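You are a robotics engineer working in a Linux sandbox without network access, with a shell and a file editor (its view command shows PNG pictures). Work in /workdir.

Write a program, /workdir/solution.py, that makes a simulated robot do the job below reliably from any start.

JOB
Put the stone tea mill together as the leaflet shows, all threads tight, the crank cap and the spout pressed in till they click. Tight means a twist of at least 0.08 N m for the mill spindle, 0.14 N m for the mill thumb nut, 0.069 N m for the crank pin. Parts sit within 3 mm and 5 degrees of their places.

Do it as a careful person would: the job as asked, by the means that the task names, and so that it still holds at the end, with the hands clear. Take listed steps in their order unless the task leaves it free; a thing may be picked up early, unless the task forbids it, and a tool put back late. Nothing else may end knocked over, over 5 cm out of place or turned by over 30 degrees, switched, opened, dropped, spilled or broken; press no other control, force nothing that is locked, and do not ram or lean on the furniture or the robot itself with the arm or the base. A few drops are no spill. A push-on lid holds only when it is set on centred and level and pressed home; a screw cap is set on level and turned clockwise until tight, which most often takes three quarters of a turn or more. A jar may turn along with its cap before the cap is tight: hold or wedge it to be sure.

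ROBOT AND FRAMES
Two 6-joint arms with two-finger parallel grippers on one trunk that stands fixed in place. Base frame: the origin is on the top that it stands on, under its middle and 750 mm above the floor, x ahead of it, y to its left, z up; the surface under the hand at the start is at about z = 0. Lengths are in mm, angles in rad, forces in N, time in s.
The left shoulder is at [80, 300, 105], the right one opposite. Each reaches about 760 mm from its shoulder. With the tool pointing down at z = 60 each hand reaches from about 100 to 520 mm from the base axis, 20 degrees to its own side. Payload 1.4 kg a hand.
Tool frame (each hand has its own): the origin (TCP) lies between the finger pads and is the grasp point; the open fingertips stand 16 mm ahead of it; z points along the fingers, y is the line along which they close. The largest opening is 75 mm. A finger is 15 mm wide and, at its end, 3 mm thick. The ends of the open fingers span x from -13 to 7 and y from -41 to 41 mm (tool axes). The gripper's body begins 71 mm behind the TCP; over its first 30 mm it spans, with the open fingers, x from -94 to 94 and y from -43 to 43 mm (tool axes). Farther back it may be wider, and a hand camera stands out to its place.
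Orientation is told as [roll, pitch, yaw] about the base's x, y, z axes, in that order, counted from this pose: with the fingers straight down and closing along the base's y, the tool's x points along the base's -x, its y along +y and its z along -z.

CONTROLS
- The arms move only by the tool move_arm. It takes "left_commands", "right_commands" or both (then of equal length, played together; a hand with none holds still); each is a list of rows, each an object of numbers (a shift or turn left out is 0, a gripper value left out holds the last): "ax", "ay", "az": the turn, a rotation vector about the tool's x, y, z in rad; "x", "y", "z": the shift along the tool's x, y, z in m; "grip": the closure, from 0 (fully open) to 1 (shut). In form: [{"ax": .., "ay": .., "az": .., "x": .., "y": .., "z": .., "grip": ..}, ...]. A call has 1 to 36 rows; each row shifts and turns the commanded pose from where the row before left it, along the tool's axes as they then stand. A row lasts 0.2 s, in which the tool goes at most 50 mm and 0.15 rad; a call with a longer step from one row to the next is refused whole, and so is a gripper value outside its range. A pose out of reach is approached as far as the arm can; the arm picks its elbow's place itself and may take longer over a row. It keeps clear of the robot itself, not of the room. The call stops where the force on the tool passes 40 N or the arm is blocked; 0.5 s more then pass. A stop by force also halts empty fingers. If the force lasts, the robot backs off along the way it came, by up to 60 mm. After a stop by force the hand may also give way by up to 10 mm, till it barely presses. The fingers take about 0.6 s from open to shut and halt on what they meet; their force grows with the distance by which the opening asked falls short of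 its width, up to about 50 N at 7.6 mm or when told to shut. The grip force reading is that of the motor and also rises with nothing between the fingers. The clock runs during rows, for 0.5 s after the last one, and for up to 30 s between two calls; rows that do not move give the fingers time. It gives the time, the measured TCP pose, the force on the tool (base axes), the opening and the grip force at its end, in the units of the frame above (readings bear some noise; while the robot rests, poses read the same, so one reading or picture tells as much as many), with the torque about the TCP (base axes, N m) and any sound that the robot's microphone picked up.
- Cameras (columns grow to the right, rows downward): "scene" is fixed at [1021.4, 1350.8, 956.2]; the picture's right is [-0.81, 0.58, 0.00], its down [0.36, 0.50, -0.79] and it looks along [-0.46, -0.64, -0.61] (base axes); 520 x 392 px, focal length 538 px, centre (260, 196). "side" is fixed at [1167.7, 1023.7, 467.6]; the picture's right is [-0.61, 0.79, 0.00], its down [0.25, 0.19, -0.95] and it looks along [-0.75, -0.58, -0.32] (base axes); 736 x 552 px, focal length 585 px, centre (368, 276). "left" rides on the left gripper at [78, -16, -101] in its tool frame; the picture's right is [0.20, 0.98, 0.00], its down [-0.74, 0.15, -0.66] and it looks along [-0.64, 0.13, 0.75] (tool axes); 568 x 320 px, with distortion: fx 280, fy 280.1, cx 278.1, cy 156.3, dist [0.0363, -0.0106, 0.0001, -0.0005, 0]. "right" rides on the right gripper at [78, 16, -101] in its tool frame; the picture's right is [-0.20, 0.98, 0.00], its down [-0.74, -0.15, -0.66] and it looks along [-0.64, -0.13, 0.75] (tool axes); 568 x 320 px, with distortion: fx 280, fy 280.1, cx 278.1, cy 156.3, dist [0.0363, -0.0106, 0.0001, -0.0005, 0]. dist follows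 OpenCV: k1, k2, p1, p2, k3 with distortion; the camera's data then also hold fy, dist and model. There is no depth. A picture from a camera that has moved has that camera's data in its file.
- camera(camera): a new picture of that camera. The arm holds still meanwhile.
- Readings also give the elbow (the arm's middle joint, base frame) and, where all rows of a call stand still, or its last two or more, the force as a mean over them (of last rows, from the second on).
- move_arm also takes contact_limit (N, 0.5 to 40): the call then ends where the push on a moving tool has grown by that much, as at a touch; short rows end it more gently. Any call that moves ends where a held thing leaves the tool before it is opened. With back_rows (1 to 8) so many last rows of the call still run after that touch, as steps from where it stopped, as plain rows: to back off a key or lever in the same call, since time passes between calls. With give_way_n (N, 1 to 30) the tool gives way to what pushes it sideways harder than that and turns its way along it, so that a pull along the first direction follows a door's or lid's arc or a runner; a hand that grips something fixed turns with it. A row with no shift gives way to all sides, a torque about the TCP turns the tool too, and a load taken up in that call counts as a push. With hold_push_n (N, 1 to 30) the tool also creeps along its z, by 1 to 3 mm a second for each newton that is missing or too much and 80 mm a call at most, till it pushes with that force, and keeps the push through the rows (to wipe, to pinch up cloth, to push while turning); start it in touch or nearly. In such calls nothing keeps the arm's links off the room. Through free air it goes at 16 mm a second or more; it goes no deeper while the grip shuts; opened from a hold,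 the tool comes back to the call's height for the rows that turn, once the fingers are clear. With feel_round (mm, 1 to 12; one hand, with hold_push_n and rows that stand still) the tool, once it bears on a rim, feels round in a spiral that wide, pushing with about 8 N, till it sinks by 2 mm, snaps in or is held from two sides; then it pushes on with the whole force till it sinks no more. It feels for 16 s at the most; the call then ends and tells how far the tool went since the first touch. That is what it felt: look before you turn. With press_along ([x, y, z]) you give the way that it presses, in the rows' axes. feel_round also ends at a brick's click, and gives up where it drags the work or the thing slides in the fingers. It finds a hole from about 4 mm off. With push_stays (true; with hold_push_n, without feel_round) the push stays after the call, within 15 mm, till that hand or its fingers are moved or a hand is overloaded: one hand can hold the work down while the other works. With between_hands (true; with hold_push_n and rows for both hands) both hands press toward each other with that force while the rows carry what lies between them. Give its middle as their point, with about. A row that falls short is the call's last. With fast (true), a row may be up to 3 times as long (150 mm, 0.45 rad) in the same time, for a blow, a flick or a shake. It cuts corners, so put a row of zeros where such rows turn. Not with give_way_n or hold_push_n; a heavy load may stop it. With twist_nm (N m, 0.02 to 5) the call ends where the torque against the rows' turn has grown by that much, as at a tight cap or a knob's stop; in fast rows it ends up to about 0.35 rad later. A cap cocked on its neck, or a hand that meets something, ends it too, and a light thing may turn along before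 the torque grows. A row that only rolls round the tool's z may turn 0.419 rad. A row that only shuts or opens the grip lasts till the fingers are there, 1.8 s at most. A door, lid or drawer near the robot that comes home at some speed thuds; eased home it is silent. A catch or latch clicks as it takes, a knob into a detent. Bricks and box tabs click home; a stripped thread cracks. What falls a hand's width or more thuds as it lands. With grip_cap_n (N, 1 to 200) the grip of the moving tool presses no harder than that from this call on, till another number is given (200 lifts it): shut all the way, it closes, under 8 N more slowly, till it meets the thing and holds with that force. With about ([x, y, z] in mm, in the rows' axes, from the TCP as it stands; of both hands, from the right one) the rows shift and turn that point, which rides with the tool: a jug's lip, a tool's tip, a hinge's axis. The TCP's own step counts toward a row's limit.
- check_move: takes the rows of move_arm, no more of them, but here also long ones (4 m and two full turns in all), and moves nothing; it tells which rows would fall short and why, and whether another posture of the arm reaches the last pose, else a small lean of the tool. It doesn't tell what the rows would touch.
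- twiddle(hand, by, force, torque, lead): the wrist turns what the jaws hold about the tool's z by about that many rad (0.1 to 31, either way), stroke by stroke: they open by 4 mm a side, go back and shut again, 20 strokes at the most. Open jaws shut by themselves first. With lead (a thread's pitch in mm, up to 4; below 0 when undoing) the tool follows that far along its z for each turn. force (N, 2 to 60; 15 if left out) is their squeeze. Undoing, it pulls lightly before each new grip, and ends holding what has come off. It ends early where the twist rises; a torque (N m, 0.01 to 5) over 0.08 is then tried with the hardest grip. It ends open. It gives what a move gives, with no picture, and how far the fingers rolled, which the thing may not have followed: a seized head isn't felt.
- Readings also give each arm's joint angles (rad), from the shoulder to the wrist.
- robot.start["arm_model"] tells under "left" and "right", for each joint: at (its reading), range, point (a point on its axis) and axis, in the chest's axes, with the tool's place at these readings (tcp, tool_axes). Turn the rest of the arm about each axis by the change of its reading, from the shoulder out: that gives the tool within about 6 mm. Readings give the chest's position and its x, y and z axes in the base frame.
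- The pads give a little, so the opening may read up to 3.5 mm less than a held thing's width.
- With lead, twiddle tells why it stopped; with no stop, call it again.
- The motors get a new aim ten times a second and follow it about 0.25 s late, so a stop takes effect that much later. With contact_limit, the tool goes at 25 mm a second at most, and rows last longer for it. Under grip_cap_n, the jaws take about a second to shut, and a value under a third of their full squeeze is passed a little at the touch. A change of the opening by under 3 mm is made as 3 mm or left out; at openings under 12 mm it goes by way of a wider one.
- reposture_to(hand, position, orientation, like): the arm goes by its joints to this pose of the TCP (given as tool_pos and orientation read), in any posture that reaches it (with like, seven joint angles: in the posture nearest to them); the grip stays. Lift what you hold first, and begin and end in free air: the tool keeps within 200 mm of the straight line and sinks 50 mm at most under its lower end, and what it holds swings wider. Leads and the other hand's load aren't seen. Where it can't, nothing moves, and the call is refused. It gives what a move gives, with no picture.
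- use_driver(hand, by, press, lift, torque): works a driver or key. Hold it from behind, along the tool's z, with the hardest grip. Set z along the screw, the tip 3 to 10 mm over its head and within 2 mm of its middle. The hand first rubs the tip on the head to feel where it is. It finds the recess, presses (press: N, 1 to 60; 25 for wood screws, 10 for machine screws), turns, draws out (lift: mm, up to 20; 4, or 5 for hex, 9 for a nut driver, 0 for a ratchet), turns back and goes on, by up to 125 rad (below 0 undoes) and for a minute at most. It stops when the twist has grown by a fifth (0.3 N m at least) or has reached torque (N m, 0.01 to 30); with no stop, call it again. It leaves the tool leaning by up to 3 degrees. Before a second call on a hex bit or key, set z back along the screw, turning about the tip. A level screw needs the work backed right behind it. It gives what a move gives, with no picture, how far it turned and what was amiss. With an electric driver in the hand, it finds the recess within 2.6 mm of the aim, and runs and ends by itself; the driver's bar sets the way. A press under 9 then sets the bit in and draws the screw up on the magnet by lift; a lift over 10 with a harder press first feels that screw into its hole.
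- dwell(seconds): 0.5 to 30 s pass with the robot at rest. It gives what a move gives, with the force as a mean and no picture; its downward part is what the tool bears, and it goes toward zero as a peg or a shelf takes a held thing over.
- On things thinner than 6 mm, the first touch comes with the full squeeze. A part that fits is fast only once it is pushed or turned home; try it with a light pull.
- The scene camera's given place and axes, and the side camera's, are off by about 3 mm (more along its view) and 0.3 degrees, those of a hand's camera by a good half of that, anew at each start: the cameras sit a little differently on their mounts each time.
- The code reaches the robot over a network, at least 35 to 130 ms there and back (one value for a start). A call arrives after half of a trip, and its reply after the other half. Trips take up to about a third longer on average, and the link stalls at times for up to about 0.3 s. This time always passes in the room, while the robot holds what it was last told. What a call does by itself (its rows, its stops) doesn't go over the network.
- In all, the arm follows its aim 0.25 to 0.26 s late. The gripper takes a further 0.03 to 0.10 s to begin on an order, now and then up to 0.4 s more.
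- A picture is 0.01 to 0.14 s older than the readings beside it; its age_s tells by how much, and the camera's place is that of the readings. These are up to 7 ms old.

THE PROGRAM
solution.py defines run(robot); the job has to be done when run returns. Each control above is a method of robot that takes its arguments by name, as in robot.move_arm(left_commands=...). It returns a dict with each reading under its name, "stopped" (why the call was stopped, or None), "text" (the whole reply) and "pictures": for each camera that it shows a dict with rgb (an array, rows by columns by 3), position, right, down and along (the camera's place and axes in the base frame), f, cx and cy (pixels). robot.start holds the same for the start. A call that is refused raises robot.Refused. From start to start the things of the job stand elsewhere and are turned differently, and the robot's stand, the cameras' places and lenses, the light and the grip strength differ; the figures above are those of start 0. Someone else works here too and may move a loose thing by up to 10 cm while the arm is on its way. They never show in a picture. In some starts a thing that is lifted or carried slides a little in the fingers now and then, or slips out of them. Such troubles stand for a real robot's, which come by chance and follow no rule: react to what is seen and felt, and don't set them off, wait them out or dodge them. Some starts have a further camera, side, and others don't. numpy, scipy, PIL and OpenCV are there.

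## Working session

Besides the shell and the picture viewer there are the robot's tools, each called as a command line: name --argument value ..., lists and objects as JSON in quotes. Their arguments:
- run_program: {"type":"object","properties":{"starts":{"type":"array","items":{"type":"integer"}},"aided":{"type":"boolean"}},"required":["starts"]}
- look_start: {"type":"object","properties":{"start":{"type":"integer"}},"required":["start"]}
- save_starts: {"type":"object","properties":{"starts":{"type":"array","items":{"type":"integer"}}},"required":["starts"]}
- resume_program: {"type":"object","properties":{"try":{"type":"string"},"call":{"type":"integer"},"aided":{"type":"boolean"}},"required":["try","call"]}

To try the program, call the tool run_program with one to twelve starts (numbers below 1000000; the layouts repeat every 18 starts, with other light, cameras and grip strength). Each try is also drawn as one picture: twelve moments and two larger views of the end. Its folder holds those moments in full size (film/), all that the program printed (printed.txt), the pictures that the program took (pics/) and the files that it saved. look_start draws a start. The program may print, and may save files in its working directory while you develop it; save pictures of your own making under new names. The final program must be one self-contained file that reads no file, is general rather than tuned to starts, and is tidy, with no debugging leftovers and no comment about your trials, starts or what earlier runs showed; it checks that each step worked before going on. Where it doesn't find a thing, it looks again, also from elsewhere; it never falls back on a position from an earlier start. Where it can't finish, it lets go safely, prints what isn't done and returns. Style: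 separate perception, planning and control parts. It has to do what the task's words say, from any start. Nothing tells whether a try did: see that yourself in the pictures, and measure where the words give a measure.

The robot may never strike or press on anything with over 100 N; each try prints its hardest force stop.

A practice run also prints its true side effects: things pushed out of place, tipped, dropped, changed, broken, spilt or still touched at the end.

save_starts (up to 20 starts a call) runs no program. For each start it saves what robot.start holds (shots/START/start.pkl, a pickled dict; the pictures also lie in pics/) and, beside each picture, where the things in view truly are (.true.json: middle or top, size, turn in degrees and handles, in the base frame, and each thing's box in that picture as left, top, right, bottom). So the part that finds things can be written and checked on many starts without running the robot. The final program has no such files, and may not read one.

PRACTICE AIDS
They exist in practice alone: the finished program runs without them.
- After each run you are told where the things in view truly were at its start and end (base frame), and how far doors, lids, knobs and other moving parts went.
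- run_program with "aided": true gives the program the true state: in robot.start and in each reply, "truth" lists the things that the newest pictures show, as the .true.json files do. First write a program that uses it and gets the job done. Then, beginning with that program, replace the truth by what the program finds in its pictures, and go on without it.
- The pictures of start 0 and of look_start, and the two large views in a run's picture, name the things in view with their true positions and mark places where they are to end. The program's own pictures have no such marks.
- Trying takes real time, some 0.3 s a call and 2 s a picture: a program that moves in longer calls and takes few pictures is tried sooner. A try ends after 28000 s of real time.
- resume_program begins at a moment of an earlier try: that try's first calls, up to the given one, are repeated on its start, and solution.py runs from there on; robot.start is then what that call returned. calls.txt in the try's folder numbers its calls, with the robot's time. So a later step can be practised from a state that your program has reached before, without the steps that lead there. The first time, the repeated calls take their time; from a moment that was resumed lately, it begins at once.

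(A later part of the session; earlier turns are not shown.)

```bash
cd /workdir && sed -n 1,330p src/60_job.py
```

```text
# ======================================================================================================
# The job
# ======================================================================================================

class Skills:
    """Looking and moving about. One arm works at a time, while the other rests."""

    GOOD = 0.5
    SLIDE = np.array([2.0, 0.15, 2.5, 0.004, 0.04, 0.004])

    def __init__(self, robot):
        self.robot, self.scene = robot, Scene()
        self.arms, self.active = [Arm(robot, side, self.scene) for side in ("left", "right")], None
        self.overhead = Frame(self.scene.estimate)
        self.overhead.put(None, picture_pose(robot.start["pictures"]["scene"]), spread(3, 5, 0.005, 0.005))
        self.finder = Finder(self.scene, [arm.tool for arm in self.arms])
        self.planner = Planner(self.scene, self.arms, self.finder)
        self.mill, self.runner, self.crank = (self.scene[name] for name in ("mill base", "runner stone", "crank"))
        self.glances = Counter()

    # ---- looking -------------------------------------------------------------------------------------

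    def calibrate(self, arm, view):
        """Fit the open fingers, which tells where the camera sits on the hand."""
        hand, view.hand, arm.fingers.shape = view.hand, None, finger_shape(arm.gap)
        self.scene.observe(view, [arm.fingers], 0.55)
        view.hand = hand

    def guesses(self, thing):
        """Allow for a slight chance move of a thing, and list the larger ones that it may have made, each with
        its handicap. A held thing drops between the fingers or, less likely, tips there."""
        if isinstance(thing.parent, Tool):
            thing.loosen(0.08 * self.SLIDE, shift(*PAD))
            plumb = pose(turn((0, np.arctan2(*-thing.parent.pose[2, (0, 2)]), 0)), PAD)
            overlap = carry(thing.pose, thing.corners)[:, 2].max() - carry(thing.parent.pose, TIP)[2]
            drops = [(0.1, partial(thing.loosen, np.r_[0.1 * drop, 0.15, 1, 0.004, 0.002 * drop, 0.004], plumb,
                                   np.r_[0, 0, drop, 0, 0, 0])) for drop in np.arange(1.5, overlap, 2.0)]
            tips = [(0.18 + abs(swing) / 2, partial(thing.loosen, self.SLIDE, plumb, np.r_[0, 0, drop, 0, swing, 0]))
                    for swing in (0, 0.1, -0.1, 0.2, -0.2, 0.3, -0.3) for drop in (0, 5)]
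            return drops + tips
        if thing is self.crank:
            self.runner.stir(0, 0, 0.02)
            swings = (0.1, -0.1, 0.22, -0.22, 0.34, -0.34)
            return [(0.1, partial(self.runner.stir, 0, 0, 0.05, swing)) for swing in swings]
        thing.stir(0.5, 0.03, 0.005)
        swings = (0, np.pi) if thing.name == SPOUT or thing.fallen else (0,)
        return [(0.1, partial(thing.stir, 3.5, 0.1, 0.03, swing)) for swing in swings]

    def look(self, arm, *needed):
        """Take a picture and fit all that it shows; the needed things have to be found in it."""
        scene, view = self.scene, arm.view()
        guesses = {thing: self.guesses(thing) for thing in needed}
        groups = {thing: [thing] for thing in needed}
        if self.crank in needed:
            groups[self.crank] += [rider for rider in scene.family(self.crank)[1:] if rider not in needed]
        others = [thing for thing in scene.in_view(view)
                  if thing not in sum(groups.values(), []) and not thing.rides_on(arm.tool)]
        riders = [thing for thing in others if any(map(thing.rides_on, needed))]
        shares = scene.observe(view, [thing for thing in others if thing not in riders], self.GOOD)
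        for thing in self.finder.missed(view, shares):
            self.doubt(thing)
        for thing in needed:
            held, least = thing.parent is arm.tool, 0.33 if thing is self.crank else 0.45
            share = scene.choose(view, groups[thing], guesses[thing], least)
            if held and (share < 0.25 or not arm.holds):
                raise Trouble(f"the {thing.name} has slipped")
            if not held and share < least:
                self.doubt(thing)
                raise Trouble(f"the {thing.name} isn't where it was")
            thing.trust = Thing.SURE
        scene.observe(view, riders, self.GOOD)
        return view

    def bearers(self, thing):
        """The crank, if the thing goes round with it."""
        return [self.crank] * (thing is self.crank or thing.rides_on(self.crank))

    def doubt(self, thing):
        """Have a thing searched for again. One on a peg may have been moved with its board, or off its peg."""
        if thing.parent is self.scene["peg board"]:
            thing.anchor = thing.pose[:3, 3]
            self.doubt(thing.parent)
        thing.trust = Thing.LOST if thing.parent and thing is not self.crank else Thing.SIGHTED
        self.glances[thing] = 0

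    def loaded(self, arm):
        return any(thing.parent is arm.tool for thing in self.scene.found)

    def look_out(self, arm, tool):
        self.travel(arm, tool, None if self.loaded(arm) else FULL_GAP)

    def inspect(self, thing):
        """Look at a thing from a place that shows it well."""
        arm, tool = self.planner.close_up([(thing, thing.pose)], self.active)
        self.look_out(arm, tool)
        self.look(arm, thing)

    def leads(self, wanted):
        """The things that deserve a closer look, each with the pose at which to look for it."""
        leads = [(thing, thing.pose) for thing in self.scene.found
                 if thing.trust == Thing.SIGHTED and self.glances[thing] < (2 if thing.name in BYSTANDERS else 3)]
        for thing in wanted:
            haunts = [host.pose @ local for host, local in thing.haunts if not host.lost]
            if thing.trust == Thing.LOST and self.glances[thing] < len(haunts):
                leads.append((thing, haunts[self.glances[thing]]))
        return sorted(leads, key=lambda lead: (lead[0].name in BYSTANDERS, self.glances[lead[0]]))

    @reckoning()
    def survey(self, wanted):
        """Look round, from ever new places, until the wanted things are found and nothing is in doubt."""
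        table = table_points(self.arms)
        seen, overhead_turn = np.zeros(len(table)), 4 if self.active else 0
        for count in range(30):
            lost = [thing for thing in wanted
                    if thing.lost or thing.trust < Thing.SURE and thing.name not in BYSTANDERS]
            leads = self.leads(wanted)
            if not lost and not leads:
                return
            if count == overhead_turn:
                self.park()
                self.finder.scan(View(self.robot.camera(camera="scene")["pictures"]["scene"], self.overhead))
                continue
            if leads:
                self.glances[leads[0][0]] += 1
                arm, tool = self.planner.close_up(leads, self.active)
            else:
                middles = [thing.pose[:3, 3] for thing in lost + [self.mill] if thing.known][:1]
                worths = sum((1 / (1 + ((table - middle) ** 2).sum(1) / 200 ** 2) for middle in middles),
                             np.full(len(table), 0.05))
                detail = 0.9 if min(thing.size for thing in lost) < 60 else 0.4
                arm, tool, shown = self.planner.viewpoint(table, worths, seen, detail, self.active)
                if np.maximum(shown - seen, 0).sum() < 8:
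                    return
                seen = np.maximum(seen, shown)
            arm.failures.append((tool, 1.0))
            with suppress(Blocked):
                self.look_out(arm, tool)
            self.finder.scan(self.active.view())

    # ---- moving about --------------------------------------------------------------------------------

    def travel(self, arm, goal, gap=None, then=None):
        """Go to a pose by a clear way, if the robot can follow it and go on from there to the pose then."""
        if self.active not in (None, arm):
            self.park()
        self.active, arm.aim = arm, goal if then is None else then
        arm.resync()
        onward = [] if then is None else [arm.tool.reading_for(then)]
        take_off = [arm.pose, shift(z=30) @ arm.pose] if arm.lift < arm.tool.load else []
        ways = self.planner.room(arm).route(take_off[-1] if take_off else arm.pose, goal, max(gap or 0, arm.gap))
        for stops in itertools.islice(ways, 5):
            commands = arm.joint_path([*take_off, *stops], 26 if self.loaded(arm) else 42)
            if arm.allows(commands + onward):
                row = sum(separation(commands[0], command)[0] < 40 for command in commands[:-1][:6])
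                arm.play(commands, {} if gap is None else {row: gap})
                arm.lift = arm.tool.load
                return arm.resync()
        raise Blocked(f"the {arm.side} arm has no clear way")

    def park(self):
        if self.active:
            self.travel(self.active, rest_pose(self.active))
        self.active = None

    def reach_for(self, arm, thing, grasp, gap):
        """Bring the open hand round a thing; grasp is the tool's pose in the thing's frame."""
        planned = thing.pose @ grasp
        self.travel(arm, self.planner.room(arm).backed(planned, 70), gap, planned)
        self.calibrate(arm, self.look(arm, *self.bearers(thing), thing))
        distance, angle = separation(planned, thing.pose @ grasp)
        if distance > 15 or angle > 15 * DEG:
            raise Trouble(f"the {thing.name} lies otherwise than planned")
        arm.go(thing.pose @ grasp @ shift(z=-26))
        self.look(arm, thing)
        arm.go(thing.pose @ grasp @ shift(z=-6))
        arm.go(thing.pose @ grasp)
        arm.settle(thing.pose @ grasp, PAD, 1.3, 1.3, 2)

    def let_go(self, arm):
        if arm.lift:
            arm.play(arm.bearing(0.0))
        arm.tool.load = 0.0
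        if arm.holds:
            arm.open(opening(arm.gap + 1, NARROW))
        arm.go(self.planner.room(arm).backed(arm.pose, 50), 15)


class Assembly(Skills):
    """The leaflet's steps. Each raises Trouble where it goes wrong, and can be taken up again from there."""

    PATIENCE, FUMBLES = 12, 3
    PROBES = ((0, 0), (0, 0), (1.5, 0), (-1.5, 0), (0, 1.5), (0, -1.5), (3, 0), (-3, 0))

    def __init__(self, robot):
        super().__init__(robot)
        self.done, self.turned, self.fumbles = set(), 0.0, 0

    # ---- carrying ------------------------------------------------------------------------------------

    def pick(self, step, transfer):
        """Take a part and lift it. One that is taken askew turns its face toward the pads."""
        thing, arm, closing = self.scene[step.name], transfer.arm, transfer.grasp[:3, 1]
        self.reach_for(arm, thing, transfer.grasp, transfer.gap)
        if thing.anchor is None:
            thing.anchor = thing.pose[:3, 3]
        arm.close(step.force)
        if not arm.spans(transfer.width):
            self.doubt(thing)
            raise Trouble(f"the fingers missed the {thing.name}")
        face = closing * (np.abs(closing) > 0.7 if step.name == SPOUT or abs(closing[2]) > 0.7 else (1, 1, 0))
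        support, askew, self.fumbles = thing.parent, np.cross(unit(face), closing) @ transfer.grasp[:3, :3], 0
        thing.hand_to(arm.tool, spread(0.4, 0.3, 0.01, 0))
        thing.loosen(np.r_[0, 1.5, 0, np.abs(askew) / 2 + (0.01, 0, 0.01)], shift(*PAD), np.r_[0, 0, 0, askew / 2])
        thing.loosen(spread(0, 0, 0, 0.02 * (thing.name in TURNED)))
        if support is self.scene["peg board"]:
            support.loosen(spread(1.5, 0, 0, 0.02))
        if self.lift(step, arm):
            self.look(arm, thing)

    def lift(self, step, arm):
        """Raise the held part straight off what it stands on, and tell whether that was done. A heavy one on the
        table is taken up only as it is carried off, since the outstretched arm can't hold it still."""
        thing = self.scene[step.name]
        beside, above, _ = self.misfit(step)
        arm.tool.load, arm.lift_point = step.weight, carry(thing.local, (0, 0, thing.middle[2]))
        if step.weight and beside >= 15:
            return False
        rise = step.clear - above if beside < 15 else 40 - thing.pose[2, 3] if thing.pose[2, 3] < 25 else 15
        start, taut = arm.pose, arm.bearing(step.weight)
        arm.play(taut + straight(taut[-1], shift(z=np.clip(rise, 0, 16)) @ taut[-1], 4))
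        if rise > 16:
            arm.go(shift(z=rise) @ start)
        return True

    def put_down(self, step, arm, stop):
        """Leave the held part on the table; unseen if the pictures keep failing to tell how it lies in the hand."""
        thing = self.scene[step.name]
        self.travel(arm, shift(z=30) @ stop @ inverse(thing.local), then=stop @ inverse(thing.local))
        if self.fumbles < self.FUMBLES:
            self.look(arm, thing)
        arm.go(shift(z=8) @ stop @ inverse(thing.local))
        arm.slide((stop[2, 3] - 3 - thing.pose[2, 3]) * UP, 4)
        thing.settle()
        self.let_go(arm)

    def set_on(self, step, arm, landing):
        """Lower the held part onto its seat. Where it stops at the mouth, probe round about."""
        thing, host = self.scene[step.name], self.scene[step.host]

        def goal(height, aside=(0, 0)):
            tool = self.planner.seat(step) @ shift(step.out, 0, height) @ landing @ inverse(thing.local)
            back = unit(tool[:3, 0] * (1, 1, 0))
            return shift(*aside[0] * back + aside[1] * np.cross(UP, back)) @ tool

        def line_up(tool, tolerance):
            arm.go(tool)
            arm.settle(tool, thing.local[:3, 3], tolerance, 2.5)

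        def lower(height, pace):
            arm.slide((height - self.misfit(step)[1]) * UP, pace)

        def entered():
            beside, above, _ = self.misfit(step)
            return self.clicked(step) or beside < 7 and above < max(step.mouth - 3, (step.mouth + step.rest) / 2)

        self.travel(arm, goal(step.clear), then=goal(step.rest))
        self.look(arm, thing, self.mill, *self.bearers(host))
        if step.clear > step.mouth + 20:
            line_up(goal(step.clear - 4), 2.0)
        for aside in self.PROBES:
            line_up(goal(step.mouth + 6), 1.5)
            self.look(arm, thing, *self.bearers(host))
            line_up(goal(step.mouth + 3, aside), 0.7)
            lower(step.mouth - 8, 3)
            if step.snug:
                self.push(arm, thing.local[:3, 3], 32, lambda force: force >= 8 and not entered())
            if entered():
                break
        else:
            raise Jammed(f"the {thing.name} doesn't go on the {host.name}")
        if step.out:
            arm.slide(-(step.out + 3) * self.mill.pose[:3, 0], 2)
        while self.misfit(step)[1] > step.rest + 14:
            height = self.misfit(step)[1] - 11
            arm.go(goal(height), 4)
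            if self.misfit(step)[1] > height + 7:
                arm.relax()
                break
        else:
            lower(min(step.rest - 4, self.misfit(step)[1]), 6)
        here = inverse(host.pose) @ thing.pose
        thing.put(host, upright(*step.seat, yaw_of(here)) @ shift(z=np.clip(self.misfit(step)[1], 0, step.rest + 1)),
                  spread(0.7 + step.out, 2, 0.015, 0.02 * (thing.name in TURNED)))
        self.let_go(arm)

    def misfit(self, step):
        """How far a part lies beside its seat and above it, and how much it tilts."""
        here = inverse(self.planner.seat(step)) @ self.scene[step.name].pose
        return np.hypot(*here[:2, 3]), here[2, 3], tilt_of(here)

    def seated(self, step):
        thing, (beside, above, tilt) = self.scene[step.name], self.misfit(step)
        slack = 2 if step.finish == "press" else 1
        return thing.parent is self.scene[step.host] and (self.clicked(step) or (
            beside < 4.5 and -4 < above < step.rest + 3.5 * slack and tilt < 5 * DEG * slack))

    def clicked(self, step):
        return step.finish == "press" and any(arm.clicked for arm in self.arms)

    def bring(self, step):
        """Take a part to its seat, by way of the table where no single grasp serves or a grasp keeps failing."""
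        thing, seat = self.scene[step.name], (self.scene[step.host], shift(*step.seat) @ shift(z=step.rest))
        self.turned = 0.0
        for _ in range(7):
            stop, fallen = None, False
            if thing.rides_on(Tool):
                arm, = (arm for arm in self.arms if arm.tool is thing.parent)
            else:
                transfer = self.planner.transfer(step)
                arm, stop, fallen = transfer.arm, transfer.stop, thing.fallen
                self.pick(step, transfer)
            fit = stop is None and self.fumbles < self.FUMBLES and arm.spans(step.width)
            landing = self.planner.landing(step, arm) if fit else None
            if landing is None:
                self.put_down(step, arm, self.planner.put_aside(step, arm) if stop is None else stop)
                if self.fumbles >= self.FUMBLES:
                    self.doubt(thing)
                    raise Trouble(f"the {thing.name} didn't lie well in the hand")
                if fallen:
                    self.look(arm, thing)
```

```bash
cd /workdir && sed -n 330,600p src/60_job.py
```

```text
                    self.look(arm, thing)
                continue
            thing.haunts = [seat] + [haunt for haunt in thing.haunts if haunt[0] is not seat[0]]
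            self.set_on(step, arm, landing)
            self.look(arm, *self.bearers(thing), thing)
            if self.seated(step):
                return
            break
        raise Trouble(f"the {thing.name} isn't on its seat")

    # ---- turning and pressing ------------------------------------------------------------------------

    @staticmethod
    def arc(arm, place, grasp, start, end, angle=0.14):
        """Commands that swing the hand round the upright axis through a place."""
        lag = (arm.command - arm.tool.reading)[2, 3]
        azimuths = np.linspace(start, end, 2 + int(abs(end - start) / angle))[1:]
        return [shift(z=lag) @ arm.tool.reading_for(upright(*place, azimuth) @ grasp) for azimuth in azimuths]

    def take_for_turning(self, step, gap):
        """Bring an open hand round a seated part. Return the arm, the tool's pose at azimuth 0 over the part's
        foot, and the least, the present and the greatest azimuth."""
        thing = self.scene[step.name]
        arm, lean, *ends = self.planner.strokes(step)
        grasp, middle = hold(step.tip, lean), np.mean(ends)
        self.reach_for(arm, thing, inverse(thing.pose) @ upright(*thing.pose[:3, 3], middle) @ grasp, gap)
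        for k, way in enumerate((-1, 1)):
            while not arm.allows(self.arc(arm, thing.pose[:3, 3], grasp, middle, ends[k] + 0.05 * way)):
                ends[k] -= 0.15 * way
                if (ends[k] - middle) * way < 0:
                    raise Blocked(f"the {arm.side} arm can't turn the {thing.name}")
        return arm, grasp, ends[0], middle, ends[1]

    def screw(self, step):
        """Turn a part stroke by stroke until it is down and the twist has stayed high for three strokes."""
        thing, gap = self.scene[step.name], step.width + 18
        arm, grasp, low, middle, high = self.take_for_turning(step, gap)

        def tool(azimuth):
            return upright(*thing.pose[:3, 3], azimuth) @ grasp

        def azimuth():
            return middle + wrap(yaw_of(arm.pose @ inverse(grasp)) - middle)

        start, firm = middle, 0
        for count in range(20 + int(50 / (high - low))):
            arm.close(step.force)
            if not arm.spans(step.width):
                self.doubt(thing)
                raise Trouble(f"the fingers missed the {thing.name}")
            end = max(low, start - 0.45) if firm else low
            why = arm.attempt([arm.command] + self.arc(arm, thing.pose[:3, 3], grasp, start, end),
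                              **({} if firm else dict(twist_nm=0.12)))
            if why and "torque" not in why:
                raise Blocked(f"the {arm.side} arm {why}")
            turned = start - azimuth()
            self.turned += turned
            firm = firm + 1 if why or arm.sense("ft_torque")[2] > 0.13 else 0
            if not firm and self.misfit(step)[1] > 0:
                thing.nominal = shift(z=-0.9 * turned / (2 * np.pi)) @ thing.nominal
            if count % 4 == 0 or firm:
                thing.loosen(spread(0.3, 0.5, 0.005, 0))
                self.look(arm, *self.bearers(thing))
            if firm >= 3:
                if self.turned > 5.5 * 2 * np.pi or self.misfit(step)[1] < 1.5:
                    return self.let_go(arm)
                firm = 0
            arm.open(gap)
            start = min(high, azimuth() + 0.45) if firm else high
            arm.play(straight(arm.command, arm.command_for(tool(azimuth())))
                     + self.arc(arm, thing.pose[:3, 3], grasp, azimuth(), start, 0.25), fast=True)
            arm.settle(tool(start), PAD, 2.2, 1.5, 1)
        raise Trouble(f"the {thing.name} doesn't get tight")

    def align(self, step):
        """Turn the runner by its hub until the crank points away from the spout."""
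        for _ in range(6):
            self.inspect(self.crank)
            miss = wrap(yaw_of(self.mill.pose) - yaw_of(self.runner.pose))
            if abs(miss) < (6 if step is RUNNER else 2.5) * DEG:
                return
            arm, grasp, low, middle, high = self.take_for_turning(RUNNER, opening(RUNNER.width))
            swing, place = np.clip(miss, low - high, high - low), self.runner.pose[:3, 3]
            start = np.clip(middle, low - min(swing, 0), high - max(swing, 0))
            arm.play([arm.command] + self.arc(arm, place, grasp, middle, start))
            arm.close(45)
            self.runner.loosen(spread(0.3, 0.2, 0.003, 0.05), twist=np.r_[0, 0, 0, 0, 0, 0.93 * swing])
            arm.play(self.arc(arm, place, grasp, start, start + swing))
            arm.open(opening(RUNNER.width))
            arm.play(self.arc(arm, place, grasp, start + swing, middle))
            self.let_go(arm)
        raise Trouble("the crank doesn't turn")

    def swing(self, _step):
        """Where no hand could bring the spout in level, push the mill round by its board's front corner."""
        for _ in range(3):
            angle = self.planner.swing()
            if abs(angle) < DEG:
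                return
            self.shove(angle)

    def shove(self, angle):
        """Keep asking the hand to be a little inside the board: the push grows until the mill gives way."""
        mill, way = self.mill, np.sign(angle)
        arm, tool = self.planner.shove(angle)
        goal, lever = yaw_of(mill.pose) + angle, carry(tool, TIP)[0] - PIVOT[0, 3]

        def inside(depth, height=0.0):
            return mill.pose @ shift(0, way * depth, height) @ tool

        self.travel(arm, self.planner.room(arm).backed(inside(-16, 20), 30), 0.0, inside(-16))
        self.look(arm, mill)
        arm.go(inside(-16, 20))
        arm.go(inside(-16), 8)
        arm.settle(inside(-16), TIP, 3, 1.5)
        arm.go(inside(0), 6)
        for _ in range(14 + int(abs(angle) * lever / 6)):
            arm.go(inside(10), 6)
            _, depth, rise = carry(inverse(mill.pose) @ arm.pose, TIP) - carry(tool, TIP)
            if rise > 8:
                break
            swing = way * max(way * depth, 0) / lever
            mill.loosen(spread(30, 0, 0, 0.12) * np.sqrt(swing * angle), mill.local @ PIVOT, np.r_[[0] * 5, swing])
            if way * wrap(goal - yaw_of(mill.pose)) < DEG:
                break
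        arm.relax()
        arm.go(inside(-14))
        arm.go(inside(-14, 25))
        with suppress(Trouble):
            self.inspect(mill)
        self.survey([mill])

    @staticmethod
    def push(arm, point, most, enough=lambda force: False):
        """Press down at a point of the tool, harder and harder, until it clicks or the hand slips off."""
        start = carry(arm.pose, point)
        for force in range(4, most + 1, 4):
            if arm.clicked or arm.attempt(arm.bearing(-force, point)) or enough(force):
                break
            if np.linalg.norm(carry(arm.pose, point) - start) > 12 + force / 3 or arm.sense("ft_force")[2] > 34:
                break
        arm.attempt(arm.bearing(0.0))

    def press(self, step):
        """Push a part home with the shut fingertips."""
        thing = self.scene[step.name]
        if not self.clicked(step):
            arm, tool = self.planner.poke(step)
            above = self.planner.seat(step) @ shift(z=20) @ tool
            self.travel(arm, self.planner.room(arm).backed(above, 25), 0.0, self.planner.seat(step) @ tool)
            self.look(arm, *self.bearers(thing), thing)
            above = self.planner.seat(step) @ shift(z=14) @ tool
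            arm.go(above)
            arm.settle(above, TIP, 1.0, 3)
            arm.go(self.planner.seat(step) @ tool, 5)
            self.push(arm, TIP, 44)
            arm.slide(20 * UP)
            arm.go(self.planner.room(arm).backed(arm.pose, 30))
            thing.loosen(spread(1, 2, 0.03, 0))
            self.look(arm, *self.bearers(thing), thing)
        if not self.clicked(step):
            raise Trouble(f"the {thing.name} doesn't click")

    # ---- the steps -----------------------------------------------------------------------------------

    @reckoning()
    def work(self, step):
        """Do what is left of a step."""
        thing = self.scene[step.name]
        self.survey([self.mill, thing])
        for needed in (self.mill, thing):
            if needed.lost:
                for other in [other for other in self.scene.found if not other.parent]:
                    self.doubt(other)
                raise Missing(f"the {needed.name} isn't to be found")
        if self.seated(step):
            self.inspect(thing)
        if not self.seated(step):
            self.done.discard(step)
            if step.prepare and not thing.rides_on(Tool):
                getattr(self, step.prepare)(step)
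            self.bring(step)
        if step not in self.done:
            if step.finish:
                getattr(self, step.finish)(step)
            turn_left = yaw_of(thing.local) * (step is RUNNER)
            thing.put(thing.parent, upright(*step.seat, turn_left), spread(0.4, 0.4, 0.004, 0.02 * (step is RUNNER)))
            self.done.add(step)

    def recover(self, step, trouble):
        """Get the working hand clear, and note what has become of the part."""
        arm, thing = self.active, self.scene[step.name]
        if isinstance(trouble, Stuck):
            self.scene.forget_unsure()
            if not thing.rides_on(Tool):
                return self.doubt(thing)
        if arm is None:
            return
        if arm.aim is not None:
            arm.failures.append((arm.aim, 2 * BARRED if isinstance(trouble, Blocked) else 2.0))
        held = thing.parent is arm.tool
        arm.pause()
        if arm.strain > 10:
            arm.relax()
        if held:
            if arm.holds:
                self.fumbles += max(trouble.weight, 1)
                return self.lift(step, arm)
            thing.put(None, shift(*thing.pose[:2, 3]), np.zeros(6))
            thing.trust, self.glances[thing] = Thing.LOST, 0
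        if held or self.planner.room(arm).judge(arm.pose[None], FULL_GAP)[0][0] < 25:
            self.let_go(arm)

    def fit(self, step):
        """Work at a step until it is done. Return what stands in the way, or None."""
        for arm in self.arms:
            arm.failures, arm.clicked = [], False
        patience = self.PATIENCE
        while True:
            try:
                return self.work(step)
            except Trouble as trouble:
                with suppress(Trouble):
                    self.recover(step, trouble)
                patience -= trouble.weight
                if patience <= 0:
                    return trouble

    def review(self, step):
        """Look at a loose part once more, and put it back if it has been moved. Return what is amiss, or None."""
        thing = self.scene[step.name]
        with suppress(Trouble):
            return self.inspect(thing)
        with suppress(Trouble):
            self.survey([thing])
        if thing.lost:
            return Trouble("it can't be seen on its seat")
        return self.fit(step) if self.misfit(step)[0] > 15 else None

    def leave(self):
        """Put down what is still held, and take the hands away."""
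        for step, arm, _ in itertools.product(STEPS, self.arms, range(self.FUMBLES + 2)):
            try:
                if self.scene[step.name].parent is arm.tool:
                    self.put_down(step, arm, self.planner.put_aside(step, arm))
            except Trouble as trouble:
                with suppress(Trouble):
                    self.recover(step, trouble)
        with suppress(Trouble):
            self.park()

    def run(self):
        with suppress(Trouble), reckoning():
            self.finder.scan(View(self.robot.start["pictures"]["scene"], self.overhead))
        for arm in self.arms:
            arm.attempt(straight(arm.command, rest_pose(arm)))
        with suppress(Trouble):
            self.survey(list(self.scene.things.values()))
        for act, step in [(self.fit, step) for step in STEPS] + [(self.review, LID), (self.review, SIEVE)]:
            trouble = act(step)
            if trouble:
                self.done.discard(step)
                print(f"Stopped at the {step.name}: {trouble}.")
                break
        self.leave()
        missing = [step.name for step in STEPS if step not in self.done]
        print("Not fitted: " + ", ".join(missing) + "." if missing else "The mill is put together.")


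def run(robot):
    Assembly(robot).run()
```

```bash
cd /workdir && cat src/40_planning.py
```

```text
# ======================================================================================================
# Planning
# ======================================================================================================

@dataclass(frozen=True)
class Step:
    """One step of the leaflet. The heights clear, mouth and rest count from the part's seat."""

    name: str
    host: str           # what the part goes on
    seat: tuple         # its place in the host's frame
    width: float        # across the fingers
    tip: float          # the fingertips stay so far above its foot
    clear: float        # from this height it comes straight down
    mouth: float        # here the close fit begins
    rest: float = 0.0   # here it stops when only set on
    force: float = 35.0
    prepare: str = ""   # what is done before it is fetched
    finish: str = ""    # what is done once it is set on
    weight: float = 0.0
    out: float = 0.0    # it comes down so far out from the mill's axis, and is then pushed in
    snug: bool = False  # it falls off unless it is pressed on while held


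STEPS = (
    Step("mill spindle", "mill base", (0, 0, 100), 13.7, 18, 30, 10.2, 6, 45, finish="screw"),
    Step("brass sleeve", "mill spindle", (0, 0, 0), 21.5, 16, 72, 45),
    Step("runner stone", "mill spindle", (0, 0, 0), 42.6, 33, 72, 40, force=200, finish="align", weight=5.9),
    Step("mill thumb nut", "mill spindle", (0, 0, 47.5), 26, 2.5, 31, 11.8, 6.5, 35, finish="screw"),
    Step("crank pin", "crank", (-80.6, 0, 26), 11.8, 28, 28, 9, 6, 38, finish="screw"),
    Step("crank grip", "crank pin", (0, 0, 12.3), 23.6, 20, 66, 44),
    Step("crank cap", "crank pin", (0, 0, 56.8), 19.6, 3, 28, 8.3, 1, 200, finish="press", snug=True),
    Step("copper hopper", "runner stone", (0, 0, 31.6), 60, 29, 45, 14.5, force=25, prepare="align"),
    Step("hopper lid", "copper hopper", (0, 0, 43.3), 19.6, 18, 25, 7, force=25),
    Step("powder bowl", "mill base", (124, 0, 12), 58, 17, 64, 5.5, force=30, prepare="swing"),
    Step("powder sieve", "powder bowl", (0, 0, 27.5), 58, 7.5, 25, 6, force=25),
    Step(SPOUT, "mill base", (81.3, 0, 65.3), 22, 1.5, 24, 14.3, 1, 30, "swing", "press", out=2.5),
)
RUNNER, LID, BOWL, SIEVE, LAST = STEPS[2], *STEPS[8:]

PAD, TIP = np.array([-2.5, 0.0, 6.0]), np.array([1.0, 0.0, 15.2])
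POLE = [(12 - 0.3 * z, 0, z, 36) for z in range(120, 650, 45)]
LEANS = np.arange(-25, 56, 10) * DEG
AZIMUTHS = np.arange(-180, 180, 15) * DEG
LEAST_ROOM, LEAST_MARGIN, BARRED = 3.0, 0.05, 15.0
WIDE, NARROW = 24.0, 14.0  # by how much the open fingers stand wider than a part
PIVOT, CORNER = shift(x=-85), np.array([150.0, 82.0, 7.0])


def hold(tip, lean):
    """The tool's pose in a part's frame, leaning over from -x, with the fingertips at the height tip."""
    height = tip + 9.2 * np.cos(lean) + (8.8 if lean > 0 else 1.8) * abs(np.sin(lean))
    return pose(turn((0, -lean, 0)) @ DOWN, (0, 0, height)) @ shift(*-PAD)


def spins(angles):
    return np.array([upright(yaw=angle) for angle in angles])


def pointing(ways):
    """The tool's poses with its shut fingertips on the origin, for each azimuth, lean and lean to the side."""
    return np.array([upright(yaw=azimuth) @ pose(turn((side, 0, 0)) @ turn((0, -lean, 0)) @ DOWN) @ shift(*-TIP)
                     for azimuth, lean, side in ways])


def opening(width, play=WIDE):
    return min(width + play, FULL_GAP)


def arm_pose(arm, heading, radius, height, lean):
    """A tool's pose in the plane of the arm; the heading counts away from the robot's middle."""
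    side = np.sign(arm.kinematics.base[1])
    return upright(*arm.kinematics.base, 0, side * heading) @ pose(turn((0, -lean, 0)) @ DOWN, (radius, 0, height))


def rest_pose(arm):
    return arm_pose(arm, 20 * DEG, 290, 330, 50 * DEG)


def lookouts(arm):
    """Poses high over the table from which the hand's camera looks down."""
    poses = []
    for place in ((230, 250, 22 * DEG), (280, 280, 30 * DEG), (280, 340, 42 * DEG), (280, 400, 55 * DEG),
                  (350, 400, 55 * DEG)):
        angles = arm.kinematics.solve(arm_pose(arm, 0, *place))[0]
        for wrist in itertools.product((-45, -25, 0, 25, 45), (-105, -80, -50, 0, 50, 80, 105)):
            poses.append(arm.kinematics.forward(angles + np.r_[0, 0, 0, 0, wrist] * DEG)[0])
    base = shift(*arm.kinematics.base)
    headings = spins(np.arange(-75, 76, 15) * DEG)[:, None]
    return (base @ headings @ inverse(base) @ np.array(poses)).reshape(-1, 4, 4)


def table_points(arms, step=30):
    """Points spread over the table where an arm reaches."""
    x, y = np.mgrid[-20:700:step, -950:951:step].reshape(2, -1)
    radius = np.min([np.hypot(x - arm.kinematics.base[0], y - arm.kinematics.base[1]) for arm in arms], 0)
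    return np.c_[x, y, 0 * x + 20.0][(radius > 100) & (radius < 620) & (np.hypot(x, y) > 80)]


class Room:
    """What one arm has to keep clear of while the other rests. What it carries counts as part of the hand."""

    def __init__(self, scene, arm, other, ignore=()):
        self.arm = arm
        things = [thing for thing in scene.known if thing not in ignore]
        self.load = [carry(inverse(arm.pose) @ thing.pose, thing.corners) for thing in things
                     if thing.rides_on(arm.tool)]
        self.solids = [(thing.shape, inverse(thing.pose), carry(thing.pose, thing.middle), thing.size)
                       for thing in things if not thing.rides_on(arm.tool)]
        self.feet = [(shape, shift(*-place), place + 50 * UP, 130)
                     for shape, place in robot_feet(one.kinematics.base for one in (arm, other))]
        hand, parked = hand_spheres(FULL_GAP, other.mount), rest_pose(other)
        hand = hand[hand[:, 3] > 10]
        links = other.kinematics.spheres(other.kinematics.solve(parked[None])[0])[0] + (0, 0, 0, 6)
        self.robot = np.vstack([POLE, links, np.c_[carry(parked, hand[:, :3]), hand[:, 3] + 10], (*parked[:3, 3], 60)])

    @staticmethod
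    def _keep_off(free, points, radii, solids):
        """Lessen the room round each sphere to what the solids leave it."""
        for shape, to_local, middle, size in solids:
            near = np.nonzero(((points - middle) ** 2).sum(-1) < (size + radii + 30) ** 2)
            if len(near[0]):
                local = carry(to_local, points[near])
                free[near] = np.minimum(free[near], np.min([s.distance(local) for s in shape], 0) - radii[near[1]])

    def judge(self, tools, gap, carried=False):
        """For each pose: the room left round hand and arm (mm), and the joints' margin (rad)."""
        angles, margin = self.arm.tool.angles_for(tools)
        room, reached = np.zeros(len(tools)), np.flatnonzero(margin > -0.1)
        hand = hand_spheres(gap, self.arm.mount)
        hand = np.vstack([hand] + [np.c_[corners, np.zeros(len(corners))] for corners in self.load * carried])
        points = hand[:, :3] @ tools[reached, :3, :3].transpose(0, 2, 1) + tools[reached, None, :3, 3]
        links = self.arm.kinematics.spheres(angles[reached])
        points, radii = np.concatenate([points, links[..., :3]], 1), np.r_[hand[:, 3], np.full(links.shape[1], 50.0)]
        free, own = points[..., 2] - radii, slice(len(hand))
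        self._keep_off(free, points, radii, self.solids)
        self._keep_off(free[:, own], points[:, own], radii[own], self.feet)
        upper_arm = links[:, None, :3] - (0, 0, 0, 8)
        for spheres, bulk in ((self.robot, radii > 10), (upper_arm, np.flatnonzero(radii[own] > 10))):
            apart = np.linalg.norm(points[:, bulk, None] - spheres[..., :3], axis=-1) - spheres[..., 3]
            free[:, bulk] = np.minimum(free[:, bulk], apart.min(-1) - radii[bulk])
        room[reached] = free.min(1)
        return room, margin

    def cost(self, tools, gap, offsets, pressing=False):
        """How awkward each pose is, together with those that lie by the offsets above it and behind it. A hand
        that presses needs play in the wrist, which bends under the load."""
        shape, tools = tools.shape[:-2], tools.reshape(-1, 4, 4)
        cost, fit = np.full(len(tools), np.inf), np.arange(len(tools))
        least = np.full((2, len(tools)), np.inf)
        for rise, back in offsets:
            judged = self.judge(shift(z=rise) @ tools[fit] @ shift(z=-back), gap)
            least[:, fit] = np.minimum(least[:, fit], judged)
            fit = np.flatnonzero((least[0] >= LEAST_ROOM) & (least[1] >= LEAST_MARGIN))
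        angles = self.arm.tool.angles_for(tools[fit])[0]
        cost[fit] = (4 / np.minimum(least[0, fit], 20)) ** 2 + (0.07 / least[1, fit]) ** 2 + 0.15 * angles[:, 5] ** 2
        cost[fit] += 8 * pressing * np.maximum(angles[:, 3] + 0.35 - self.arm.kinematics.high[3], 0)
        for failed, penalty in self.arm.failures:
            alike = (tools[:, :3, :3] * failed[:3, :3]).sum((1, 2)) > 1 + 2 * np.cos(20 * DEG)
            cost += penalty * (alike & (np.linalg.norm(tools[:, :3, 3] - failed[:3, 3], axis=1) < 40))
        return cost.reshape(shape)

    def route(self, start, goal, gap):
        """Ways through the joints' space between two poses, the best first, each as the true poses to pass."""
        ways = []
        for stops in itertools.product([start], self._exits(start, gap), self._exits(goal, gap), [goal]):
            angles = self.arm.tool.angles_for(np.array(stops))[0]
            ways.append((np.abs(np.diff(angles, axis=0)).max(1).sum(), stops, angles))
        tight = []
        for _, stops, angles in sorted(ways, key=lambda way: way[0]):
            tools = np.array([self.arm.kinematics.forward(a + share * (b - a))[0] for a, b in zip(angles, angles[1:])
                              for share in np.linspace(0, 1, 2 + int(np.abs(b - a).max() / 0.05))])
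            drift = (start - tools[0], goal - tools[-1])
            tools += drift[0] + np.linspace(0, 1, len(tools))[:, None, None] * (drift[1] - drift[0])
            room = self.judge(tools, gap, carried=True)[0]
            from_ends = [np.linalg.norm(tools[:, :3, 3] - tools[end, :3, 3], axis=1) for end in (0, -1)]
            wanted = np.minimum(25, np.minimum(room[0] + 0.3 * from_ends[0], room[-1] + 0.3 * from_ends[1]) - 3)
            shortfall = (wanted - room).max()
            if shortfall <= 0:
                yield stops[1:]
            elif room.min() >= min(room[0] - 1, room[-1] - 1, 8):
                tight.append((shortfall, stops[1:]))
        yield from (stops for _, stops in sorted(tight, key=lambda way: way[0]))

    def backed(self, tool, most):
        """The pose drawn back along the fingers, as far as the arm reaches."""
        options = np.array([tool @ shift(z=-back) for back in np.linspace(most, 10, 7)])
        return options[np.argmax(np.r_[self.arm.tool.angles_for(options[:-1])[1] > LEAST_MARGIN, True])]

    def _exits(self, tool, gap):
        """Poses by which to leave or to come to a pose: higher ones, tipped outward as far as the arm needs."""
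        outward = unit(np.r_[tool[:2, 3] - self.arm.kinematics.base, 0])
        exits = [tool]
        for rise, out in itertools.product((70, 150, 250), (0, -100, 70)):
            place = tool[:3, 3] + rise * UP + out * outward
            options = np.array([pose(turn(np.cross(outward, UP) * tip) @ tool[:3, :3], place)
                                for tip in np.arange(0, 0.9, 0.1)])
            room, margin = self.judge(options, gap)
            exits += list(options[(margin > LEAST_MARGIN) & (room > 10)][:1])
        return exits


@dataclass
class Transfer:
    """One carry of a part: the arm, the tool's pose in the part's frame, the part's width across the fingers,
    their opening, and where the part is put down on the way (None: it goes straight to its seat)."""

    cost: float
    arm: "Arm"
    grasp: np.ndarray
    width: float
    gap: float
    stop: np.ndarray = None


class Planner:
    TAKE = ((0, 0), (0, 25), (0, 50), (30, 0))

    def __init__(self, scene, arms, finder):
        self.scene, self.arms, self.finder, self.mill = scene, arms, finder, scene["mill base"]

    def room(self, arm, *ignore):
        other, = (one for one in self.arms if one is not arm)
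        return Room(self.scene, arm, other, ignore)

    def viewpoint(self, points, worths, seen, detail, active):
        """The arm and the pose whose picture adds most to how well (0 to 1) the points have been seen, and how
        well it shows each. detail is the wanted number of pixels to a millimetre."""
        options, floor = [], 0 if self.scene["leaflet"].trust == Thing.SURE else 320
        for arm in self.arms:
            tools = lookouts(arm)
            room, margin = self.room(arm).judge(tools, FULL_GAP, carried=True)
            tools = tools[(room > 35) & (margin > 0.1) & (tools[:, 2, 3] > floor)]
            if not len(tools):
                continue
            cameras = tools @ arm.mount
            quality = np.array([arm.lens.sharpness(camera, points) for camera in cameras]).clip(0, detail) / detail
            way = np.abs(arm.tool.angles_for(tools)[0] - arm.tool.angles).max(1) + 4 * (active not in (arm, None))
            effort = 1 + way / 12 + sum(penalty * (np.linalg.norm(tools[:, :3, 3] - failed[:3, 3], axis=1) < 130)
                                        for failed, penalty in arm.failures) / 3
            for k in np.argsort(-np.maximum(quality - seen, 0) @ worths / effort)[:12]:
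                shown = quality[k] * self.scene.open_to(cameras[k, :3, 3], points)
                options.append((np.maximum(shown - seen, 0) @ worths / effort[k], arm, tools[k], shown))
        if not options:
            raise Stuck("no arm has room to look round")
        return max(options, key=lambda option: option[0])[1:]

    def close_up(self, places, active):
        """The arm and the pose from which to see the first of some things well, and the others if possible.
        Each is given with the pose at which it is looked for."""
        clouds = [carry(frame, thing.outline) for thing, frame in places]
        worths = np.concatenate([np.full(len(cloud), (0.25 if number else 1) / len(cloud))
                                 for number, cloud in enumerate(clouds)])
        return self.viewpoint(np.vstack(clouds), worths, 0, 1.4, active)[:2]

    def seat(self, step):
        place = self.scene[step.host].pose @ shift(*step.seat)
        return upright(*place[:3, 3], yaw_of(self.mill.pose))

    def _favour(self, arm):
        """The arm on the far side from the mill is less welcome."""
        return 0.5 * (arm.kinematics.base[1] * self.mill.pose[1, 3] < 0)

    @staticmethod
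    def _holds(step):
        """The tool's poses in a part's frame, and their demerits."""
        if step.name != SPOUT:
            return np.array([hold(step.tip, lean) for lean in LEANS]), (LEANS - 20 * DEG) ** 2
        ways = list(itertools.product((-15, 0, 17, 22, 27), (0, np.pi), np.arange(-35, 36, 5) * DEG))
        return (np.array([upright(along, yaw=yaw) @ hold(step.tip, lean) for along, yaw, lean in ways]),
< truncated lines 271-292 >
...def landing(self, step, arm):
        """The best turn over its seat for the part as the arm holds it; None if there is none."""
        costs = self._landing_costs(self.room(arm), step, inverse(self.scene[step.name].local)[None])[0]
        costs += 0.15 * np.abs(AZIMUTHS) if step is RUNNER else 0
        return self._landings(step)[costs.argmin()] if costs.min() < BARRED else None

    def transfer(self, step):
        """The best next carry of a part. The fingers open less wide where they have no room otherwise."""
        options = []
        for play in (WIDE, NARROW):
            options += (self._rightings if self.scene[step.name].fallen else self._deliveries)(step, play)
            if any(option.cost < 8 for option in options):
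                break
        if not any(np.isfinite(option.cost) for option in options):
            raise Stuck(f"no arm can bring the {step.name} to its place")
        return min(options, key=lambda option: option.cost)

    def _deliveries(self, step, play):
        """Carries that take a standing part to its seat or, failing that, to a spot from where there is one."""
        thing, gap = self.scene[step.name], opening(step.width, play)
        holds, demerits = self._holds(step)
        turns, doubts = self._turns(step)
        rooms = [self.room(arm, thing) for arm in self.arms]
        takes = np.array([room.cost(thing.pose @ turns @ holds[:, None], gap, self.TAKE) for room in rooms])
        sets = np.array([self._landing_costs(room, step, holds) + self._favour(room.arm) for room in rooms])
        takes, sets = takes + demerits[:, None] + doubts, sets + demerits[:, None]
        total = takes[..., None] + sets[:, :, None]
        if step is RUNNER:
            total += 0.15 * np.abs(wrap(AZIMUTHS[:, None] - AZIMUTHS))
        a, h, t, _ = np.unravel_index(total.argmin(), total.shape)
        yield Transfer(total.min(), self.arms[a], turns[t] @ holds[h], step.width, gap)
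        if total.min() > sets.min() + 2.5:
            yield from itertools.islice(self._relays(step, gap, rooms, turns, takes, sets.min(2)), 6)

    def free_spots(self, thing):
        """Places on the table with room for a thing, the soundest and nearest to the mill first."""
        spots = table_points(self.arms, 35) * (1, 1, 0)
        radius = np.min([np.linalg.norm(spots[:, :2] - arm.kinematics.base, axis=1) for arm in self.arms], 0)
        spots = spots[(radius > 190) & (radius < 400) & (spots[:, 0] > 120)]
        spots = spots[self.finder.on_table(spots)]
        for other in self.scene.known:
            if other not in self.scene.family(thing) and not other.rides_on(Tool):
                spots = spots[other.distance(spots + 10 * UP) > thing.size + 25]
        distance = np.linalg.norm(spots - self.mill.pose[:3, 3], axis=1)
        return spots[np.argsort(distance + 4000 * self.finder.flaws(spots))]

    def _relays(self, step, gap, rooms, turns, takes, sets):
        """Carries that leave a part on the table, placed so that a second one reaches its seat."""
        holds, firsts = self._holds(step)[0], takes.min(2)
        useful = np.isfinite(firsts) & (firsts <= np.sort(firsts, None)[:16].max())
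        useful |= np.isfinite(sets) & (sets <= np.sort(sets, None)[:6].max())
        for spot in self.free_spots(self.scene[step.name]) if np.isfinite(firsts.min() + sets.min()) else ():
            stops = shift(*spot) @ spins(AZIMUTHS)
            costs = np.full((*useful.shape, len(stops)), np.inf)
            for room, cost, some in zip(rooms, costs, useful):
                cost[some] = room.cost(stops @ holds[some][:, None], gap, self.TAKE)
            second = (costs + sets[..., None]).min((0, 1))
            total = firsts[..., None] + costs + (second if step.name == SPOUT else second.min())
            a, h, s = np.unravel_index(total.argmin(), total.shape)
            if np.isfinite(total.min()):
                arm, spin = self.arms[a], turns[takes[a, h].argmin()]
                yield Transfer(total.min() + 1, arm, spin @ holds[h], step.width, gap, stops[s] @ inverse(spin))

    @staticmethod
    def _stands(thing):
        """The poses over the origin in which a fallen part may be let go, to end a quarter turn nearer to standing,
        and their demerits. A squat part drops the last bit."""
        tip, drops = turn_vector(thing.rest[:3, :3]), (0, 5, 10) if thing.name == SPOUT else (0, 2, 5)
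        if thing.rest[2, 2] < -0.5:
            ends = [(way * (90 + short) * DEG, short / 20) for short in (0, 10, 20) for way in (1, -1)]
        else:
            steady = np.arctan2(np.abs(thing.corners[thing.corners[:, 2] < 1, 1]).max(), thing.middle[2])
            ends = [(share * steady, 6 * share ** 2) for share in (0, 0.25, 0.5)]
        return (np.array([shift(z=drop) @ laid(thing.corners, end * unit(tip)) for end, _ in ends for drop in drops]),
                np.array([demerit + drop / thing.size * 2 for _, demerit in ends for drop in drops]))

    @staticmethod
    def _grips(thing, gap, points, yaws, sides):
        """The tool's poses in a fallen part's frame, and their demerits: round each of some points of it, with
        the fingers closing at each yaw, and tipped to each side as far as both still reach down to the point."""
        grasps, demerits = [], []
        for point, yaw, side, lean in itertools.product(carry(thing.rest, points), yaws, sides, range(-35, 51, 10)):
            tip = max(point[2] - 10, 1 + gap / 2 * abs(np.sin(side)))
            if tip < max(point[2] - 3, 1.5):
                grasps.append(upright(*point, yaw) @ nudge([0, 0, 0, side, 0, 0]) @ shift(z=-point[2])
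                              @ hold(tip, lean * DEG))
                demerits.append(8 * abs(side) + 3 * abs(np.sin(2 * yaw)) * thing.turns(thing.rest))
        return inverse(thing.rest) @ np.array(grasps), np.array(demerits)

    def _fetching_grips(self, step, play):
        """All the ways to take hold of a fallen part, by its width across the fingers."""
        thing, sides = self.scene[step.name], np.arange(-20, 21, 10) * DEG
        length, breadth, _ = np.ptp(carry(thing.rest, thing.corners), axis=0)
        points = [(x, 0, 9) for x in (0, -15, 10)] if step.name == SPOUT else [
            (0, 0, z) for z in step.tip + np.array([5, 12, -4, 19]) if 6 < z <= 2 * thing.middle[2] - 1]
        ways = [(step.width, points[:1], AZIMUTHS, [0])]
        if thing.turns(thing.rest):
            yaws = np.array([-20, 0, 20, 160, 180, 200]) * DEG
            ways = [(breadth if step.name == SPOUT else step.width, points, yaws, sides),
                    (length, [thing.middle], [-np.pi / 2, np.pi / 2], sides)]
        for width, *way in ways:
            yield width, *self._grips(thing, opening(width, play), *way)

    def _rightings(self, step, play):
        """Carries in which the hand rolls a fallen part about the line along which the fingers close, and others
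        that only fetch it to where that can be done."""
        thing, spots = self.scene[step.name], self.free_spots(self.scene[step.name])[:24:4]
        width, point, yaw = (65, (0, 0, 4), np.pi / 2) if step.name == SPOUT else (step.width, (0, 0, step.tip + 12), 0)
        grasps = self._grips(thing, 0, [point], (yaw, yaw + np.pi), [0])[0]
        turns, (stands, demerits) = spins([0] if thing.turns(thing.rest) else AZIMUTHS), self._stands(thing)
        places = np.array([shift(*spot) @ spins(AZIMUTHS) for spot in spots]).reshape(-1, 1, 4, 4)
        stops, lays, onward = (places @ stands).reshape(-1, 4, 4), places @ thing.rest, np.inf
        costs = {arm: partial(self.room(arm, thing).cost, offsets=self.TAKE) for arm in self.arms if len(spots)}
        for arm, cost in costs.items():
            gap = opening(width, play)
            ups = np.array([(cost(places @ stands @ grasp, gap) + demerits).ravel() for grasp in grasps])
            onward = np.minimum(onward, (cost(lays @ grasps, gap) + ups.min(1)).min(1))
            for take, grasp, up in zip(cost(thing.pose @ turns @ grasps[:, None], gap), grasps, ups):
                spin = turns[take.argmin()]
                yield Transfer(take.min() + up.min(), arm, spin @ grasp, width, gap, stops[up.argmin()] @ inverse(spin))
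        for (width, grasps, demerits), arm in itertools.product(self._fetching_grips(step, play), costs):
            gap = opening(width, play)
            takes = costs[arm](thing.pose @ grasps, gap) + demerits + 3
            for k in np.argsort(takes)[:min(np.isfinite(takes).sum(), 10)]:
                total = takes[k] + costs[arm](lays[:, 0] @ grasps[k], gap) + onward
                yield Transfer(total.min(), arm, grasps[k], width, gap, lays[total.argmin(), 0])

    def put_aside(self, step, arm):
        """A pose on the table, or a little over it, to which the arm can bring the part that it holds."""
        thing, room = self.scene[step.name], self.room(arm)
        as_held = laid(thing.corners, turn_vector(thing.pose[:3, :3]))
        for rest, drop, spot in itertools.product([*thing.rests, as_held], (0, 5, 12), self.free_spots(thing)):
            stops = shift(*spot + drop * UP) @ spins(AZIMUTHS) @ rest
            costs = room.cost(stops @ inverse(thing.local), opening(arm.gap), self.TAKE)
            if costs.min() < BARRED:
                return stops[costs.argmin()]
        raise Stuck(f"there is no room to put the {thing.name} down")

    def poke(self, step):
        """The arm and the pose in which its shut fingertips stand on top of a part that is to be pressed in.
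        On the spout they lie across both walls."""
        thing, options = self.scene[step.name], []
        point, azimuths = (0, 0, 16), AZIMUTHS
        if step.name == SPOUT:
            point, azimuths = (-3, 0, 12), np.array([-110, -100, -90, -80, -70, 70, 80, 90, 100, 110]) * DEG
        ways = list(itertools.product(azimuths, np.arange(5, 41, 5) * DEG, np.arange(-30, 31, 10) * DEG))
        demerits = np.array([3 * (lean - 20 * DEG) ** 2 + 3 * side ** 2 for _, lean, side in ways])
        tools = shift(*point) @ pointing(ways)
        for arm in self.arms:
            costs = self.room(arm, thing).cost(self.seat(step) @ tools, 0, ((4, 0), (20, 0), (20, 25)), True) + demerits
            options.append((costs.min() + self._favour(arm), arm, tools[costs.argmin()]))
        cost, arm, tool = min(options, key=lambda option: option[0])
        if not np.isfinite(cost):
            raise Stuck(f"no arm can press on the {thing.name}")
        return arm, tool

    @contextmanager
    def _swung(self, angle):
        """Suppose the mill turned about its back."""
        before = self.scene.state
        self.mill.loosen(np.zeros(6), self.mill.local @ PIVOT, np.r_[0, 0, 0, 0, 0, angle])
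        yield
        self.scene.state = before

    def swing(self):
        """By how much the mill has to be turned for a hand to bring the spout to its seat with ease."""
        scene, mill, options = self.scene, self.mill, [(np.inf, 0.0)]
        holds, demerits = self._holds(LAST)
        for angle in np.arange(-45, 46, 3) * DEG:
            with self._swung(angle):
                others = [thing for thing in scene.found if not thing.parent and thing is not mill]
                gaps = np.array([min(one.distance(carry(another.pose, another.outline)).min()
                                     for one, another in itertools.permutations((mill, other))) for other in others])
                for step in (BOWL, SIEVE):
                    scene[step.name].put(scene[step.host], shift(*step.seat), np.zeros(6))
                cost = min((self._landing_costs(self.room(arm, scene[SPOUT]), LAST, holds)[:, 0] + demerits).min()
                           for arm in self.arms)
            if abs(angle) > DEG:
                cost += 1.5 + 4 * abs(angle) + 0.1 * np.maximum(15 - gaps, 0).sum()
            options += [(cost, angle)] * bool(np.isfinite(cost))
        return min(options)[1]

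    def shove(self, angle):
        """The arm that turns the mill by this angle with its shut fingers, and the tool's pose in the mill's
        frame, with the fingertips against the board's side near its front. They should meet it first, or the
        fingers would ride up its edge."""
        ways = np.array(list(itertools.product(np.arange(-180, 180, 7.5), range(-5, 61, 5), range(-40, 41, 5)))) * DEG
        tools, way = pointing(ways), np.sign(angle)
        hand = hand_spheres(0, self.arms[0].mount)
        points = hand[hand[:, 3] <= 0, :3] @ tools[:, :3, :3].transpose(0, 2, 1) + tools[:, None, :3, 3]
        low, high = (np.where((points[..., 2] > a) & (points[..., 2] < b), way * points[..., 1], -99).max(1)
                     for a, b in ((-9, 4), (8, 20)))
        awkward = (ways[:, 1] - 15 * DEG) ** 2 + ways[:, 2] ** 2 + 2 * np.maximum(high - low + 1, 0)
        choices = list(itertools.product(np.flatnonzero(high < low + 1.5), (0, 25, 50)))
        demerits = np.array([awkward[k] + back / 30 for k, back in choices])
        tools = np.array([shift(CORNER[0] - back, -way * (CORNER[1] + low[k]), CORNER[2]) @ tools[k]
                          for k, back in choices])
        options = []
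        for arm in self.arms:
            near = shift(y=-16 * way) @ tools
            costs = demerits + self.room(arm).cost(self.mill.pose @ near, 0, ((0, 0), (20, 0), (20, 30)), True)
            for share in (0.5, 1):
                with self._swung(share * angle):
                    costs += self.room(arm).cost(self.mill.pose @ near, 0, ((0, 0), (20, 0)), True)
            options.append((costs.min(), arm, tools[costs.argmin()]))
        cost, arm, tool = min(options, key=lambda option: option[0])
        if not np.isfinite(cost):
            raise Stuck("no arm can turn the mill")
        return arm, tool

    def strokes(self, step):
        """The best way to turn a seated part: the arm, the lean, and the least and greatest azimuth."""
        thing, options = self.scene[step.name], []
        for arm in self.arms:
            room, place = self.room(arm, thing), thing.pose[:3, 3]
            x, y = place[:2] - arm.kinematics.base
            azimuths = np.arctan2(y, x) + np.arange(-95, 96, 5) * DEG
            for lean in np.arange(10, 51, 5) * DEG:
                tools = shift(*place) @ spins(azimuths) @ hold(step.tip, lean)
                fit = room.cost(tools, step.width + 18, ((0, 0), (-step.rest / 2, 0), (8, 0))) < BARRED
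                fit &= np.isfinite(room.cost(tools[[len(tools) // 2]], step.width + 18, ((0, 35),)))
                ends = np.flatnonzero(np.diff(np.r_[0, fit, 0])).reshape(-1, 2)
                bias = -1.4 * self._favour(arm) - 2 * lean
                options += [(azimuths[b - 1] - azimuths[a] + bias, arm, lean, azimuths[a + 1], azimuths[b - 2])
                            for a, b in ends if b - a > 8]
        if not options:
            raise Stuck(f"no arm can turn the {step.name}")
        return max(options, key=lambda option: option[0])[1:]
```

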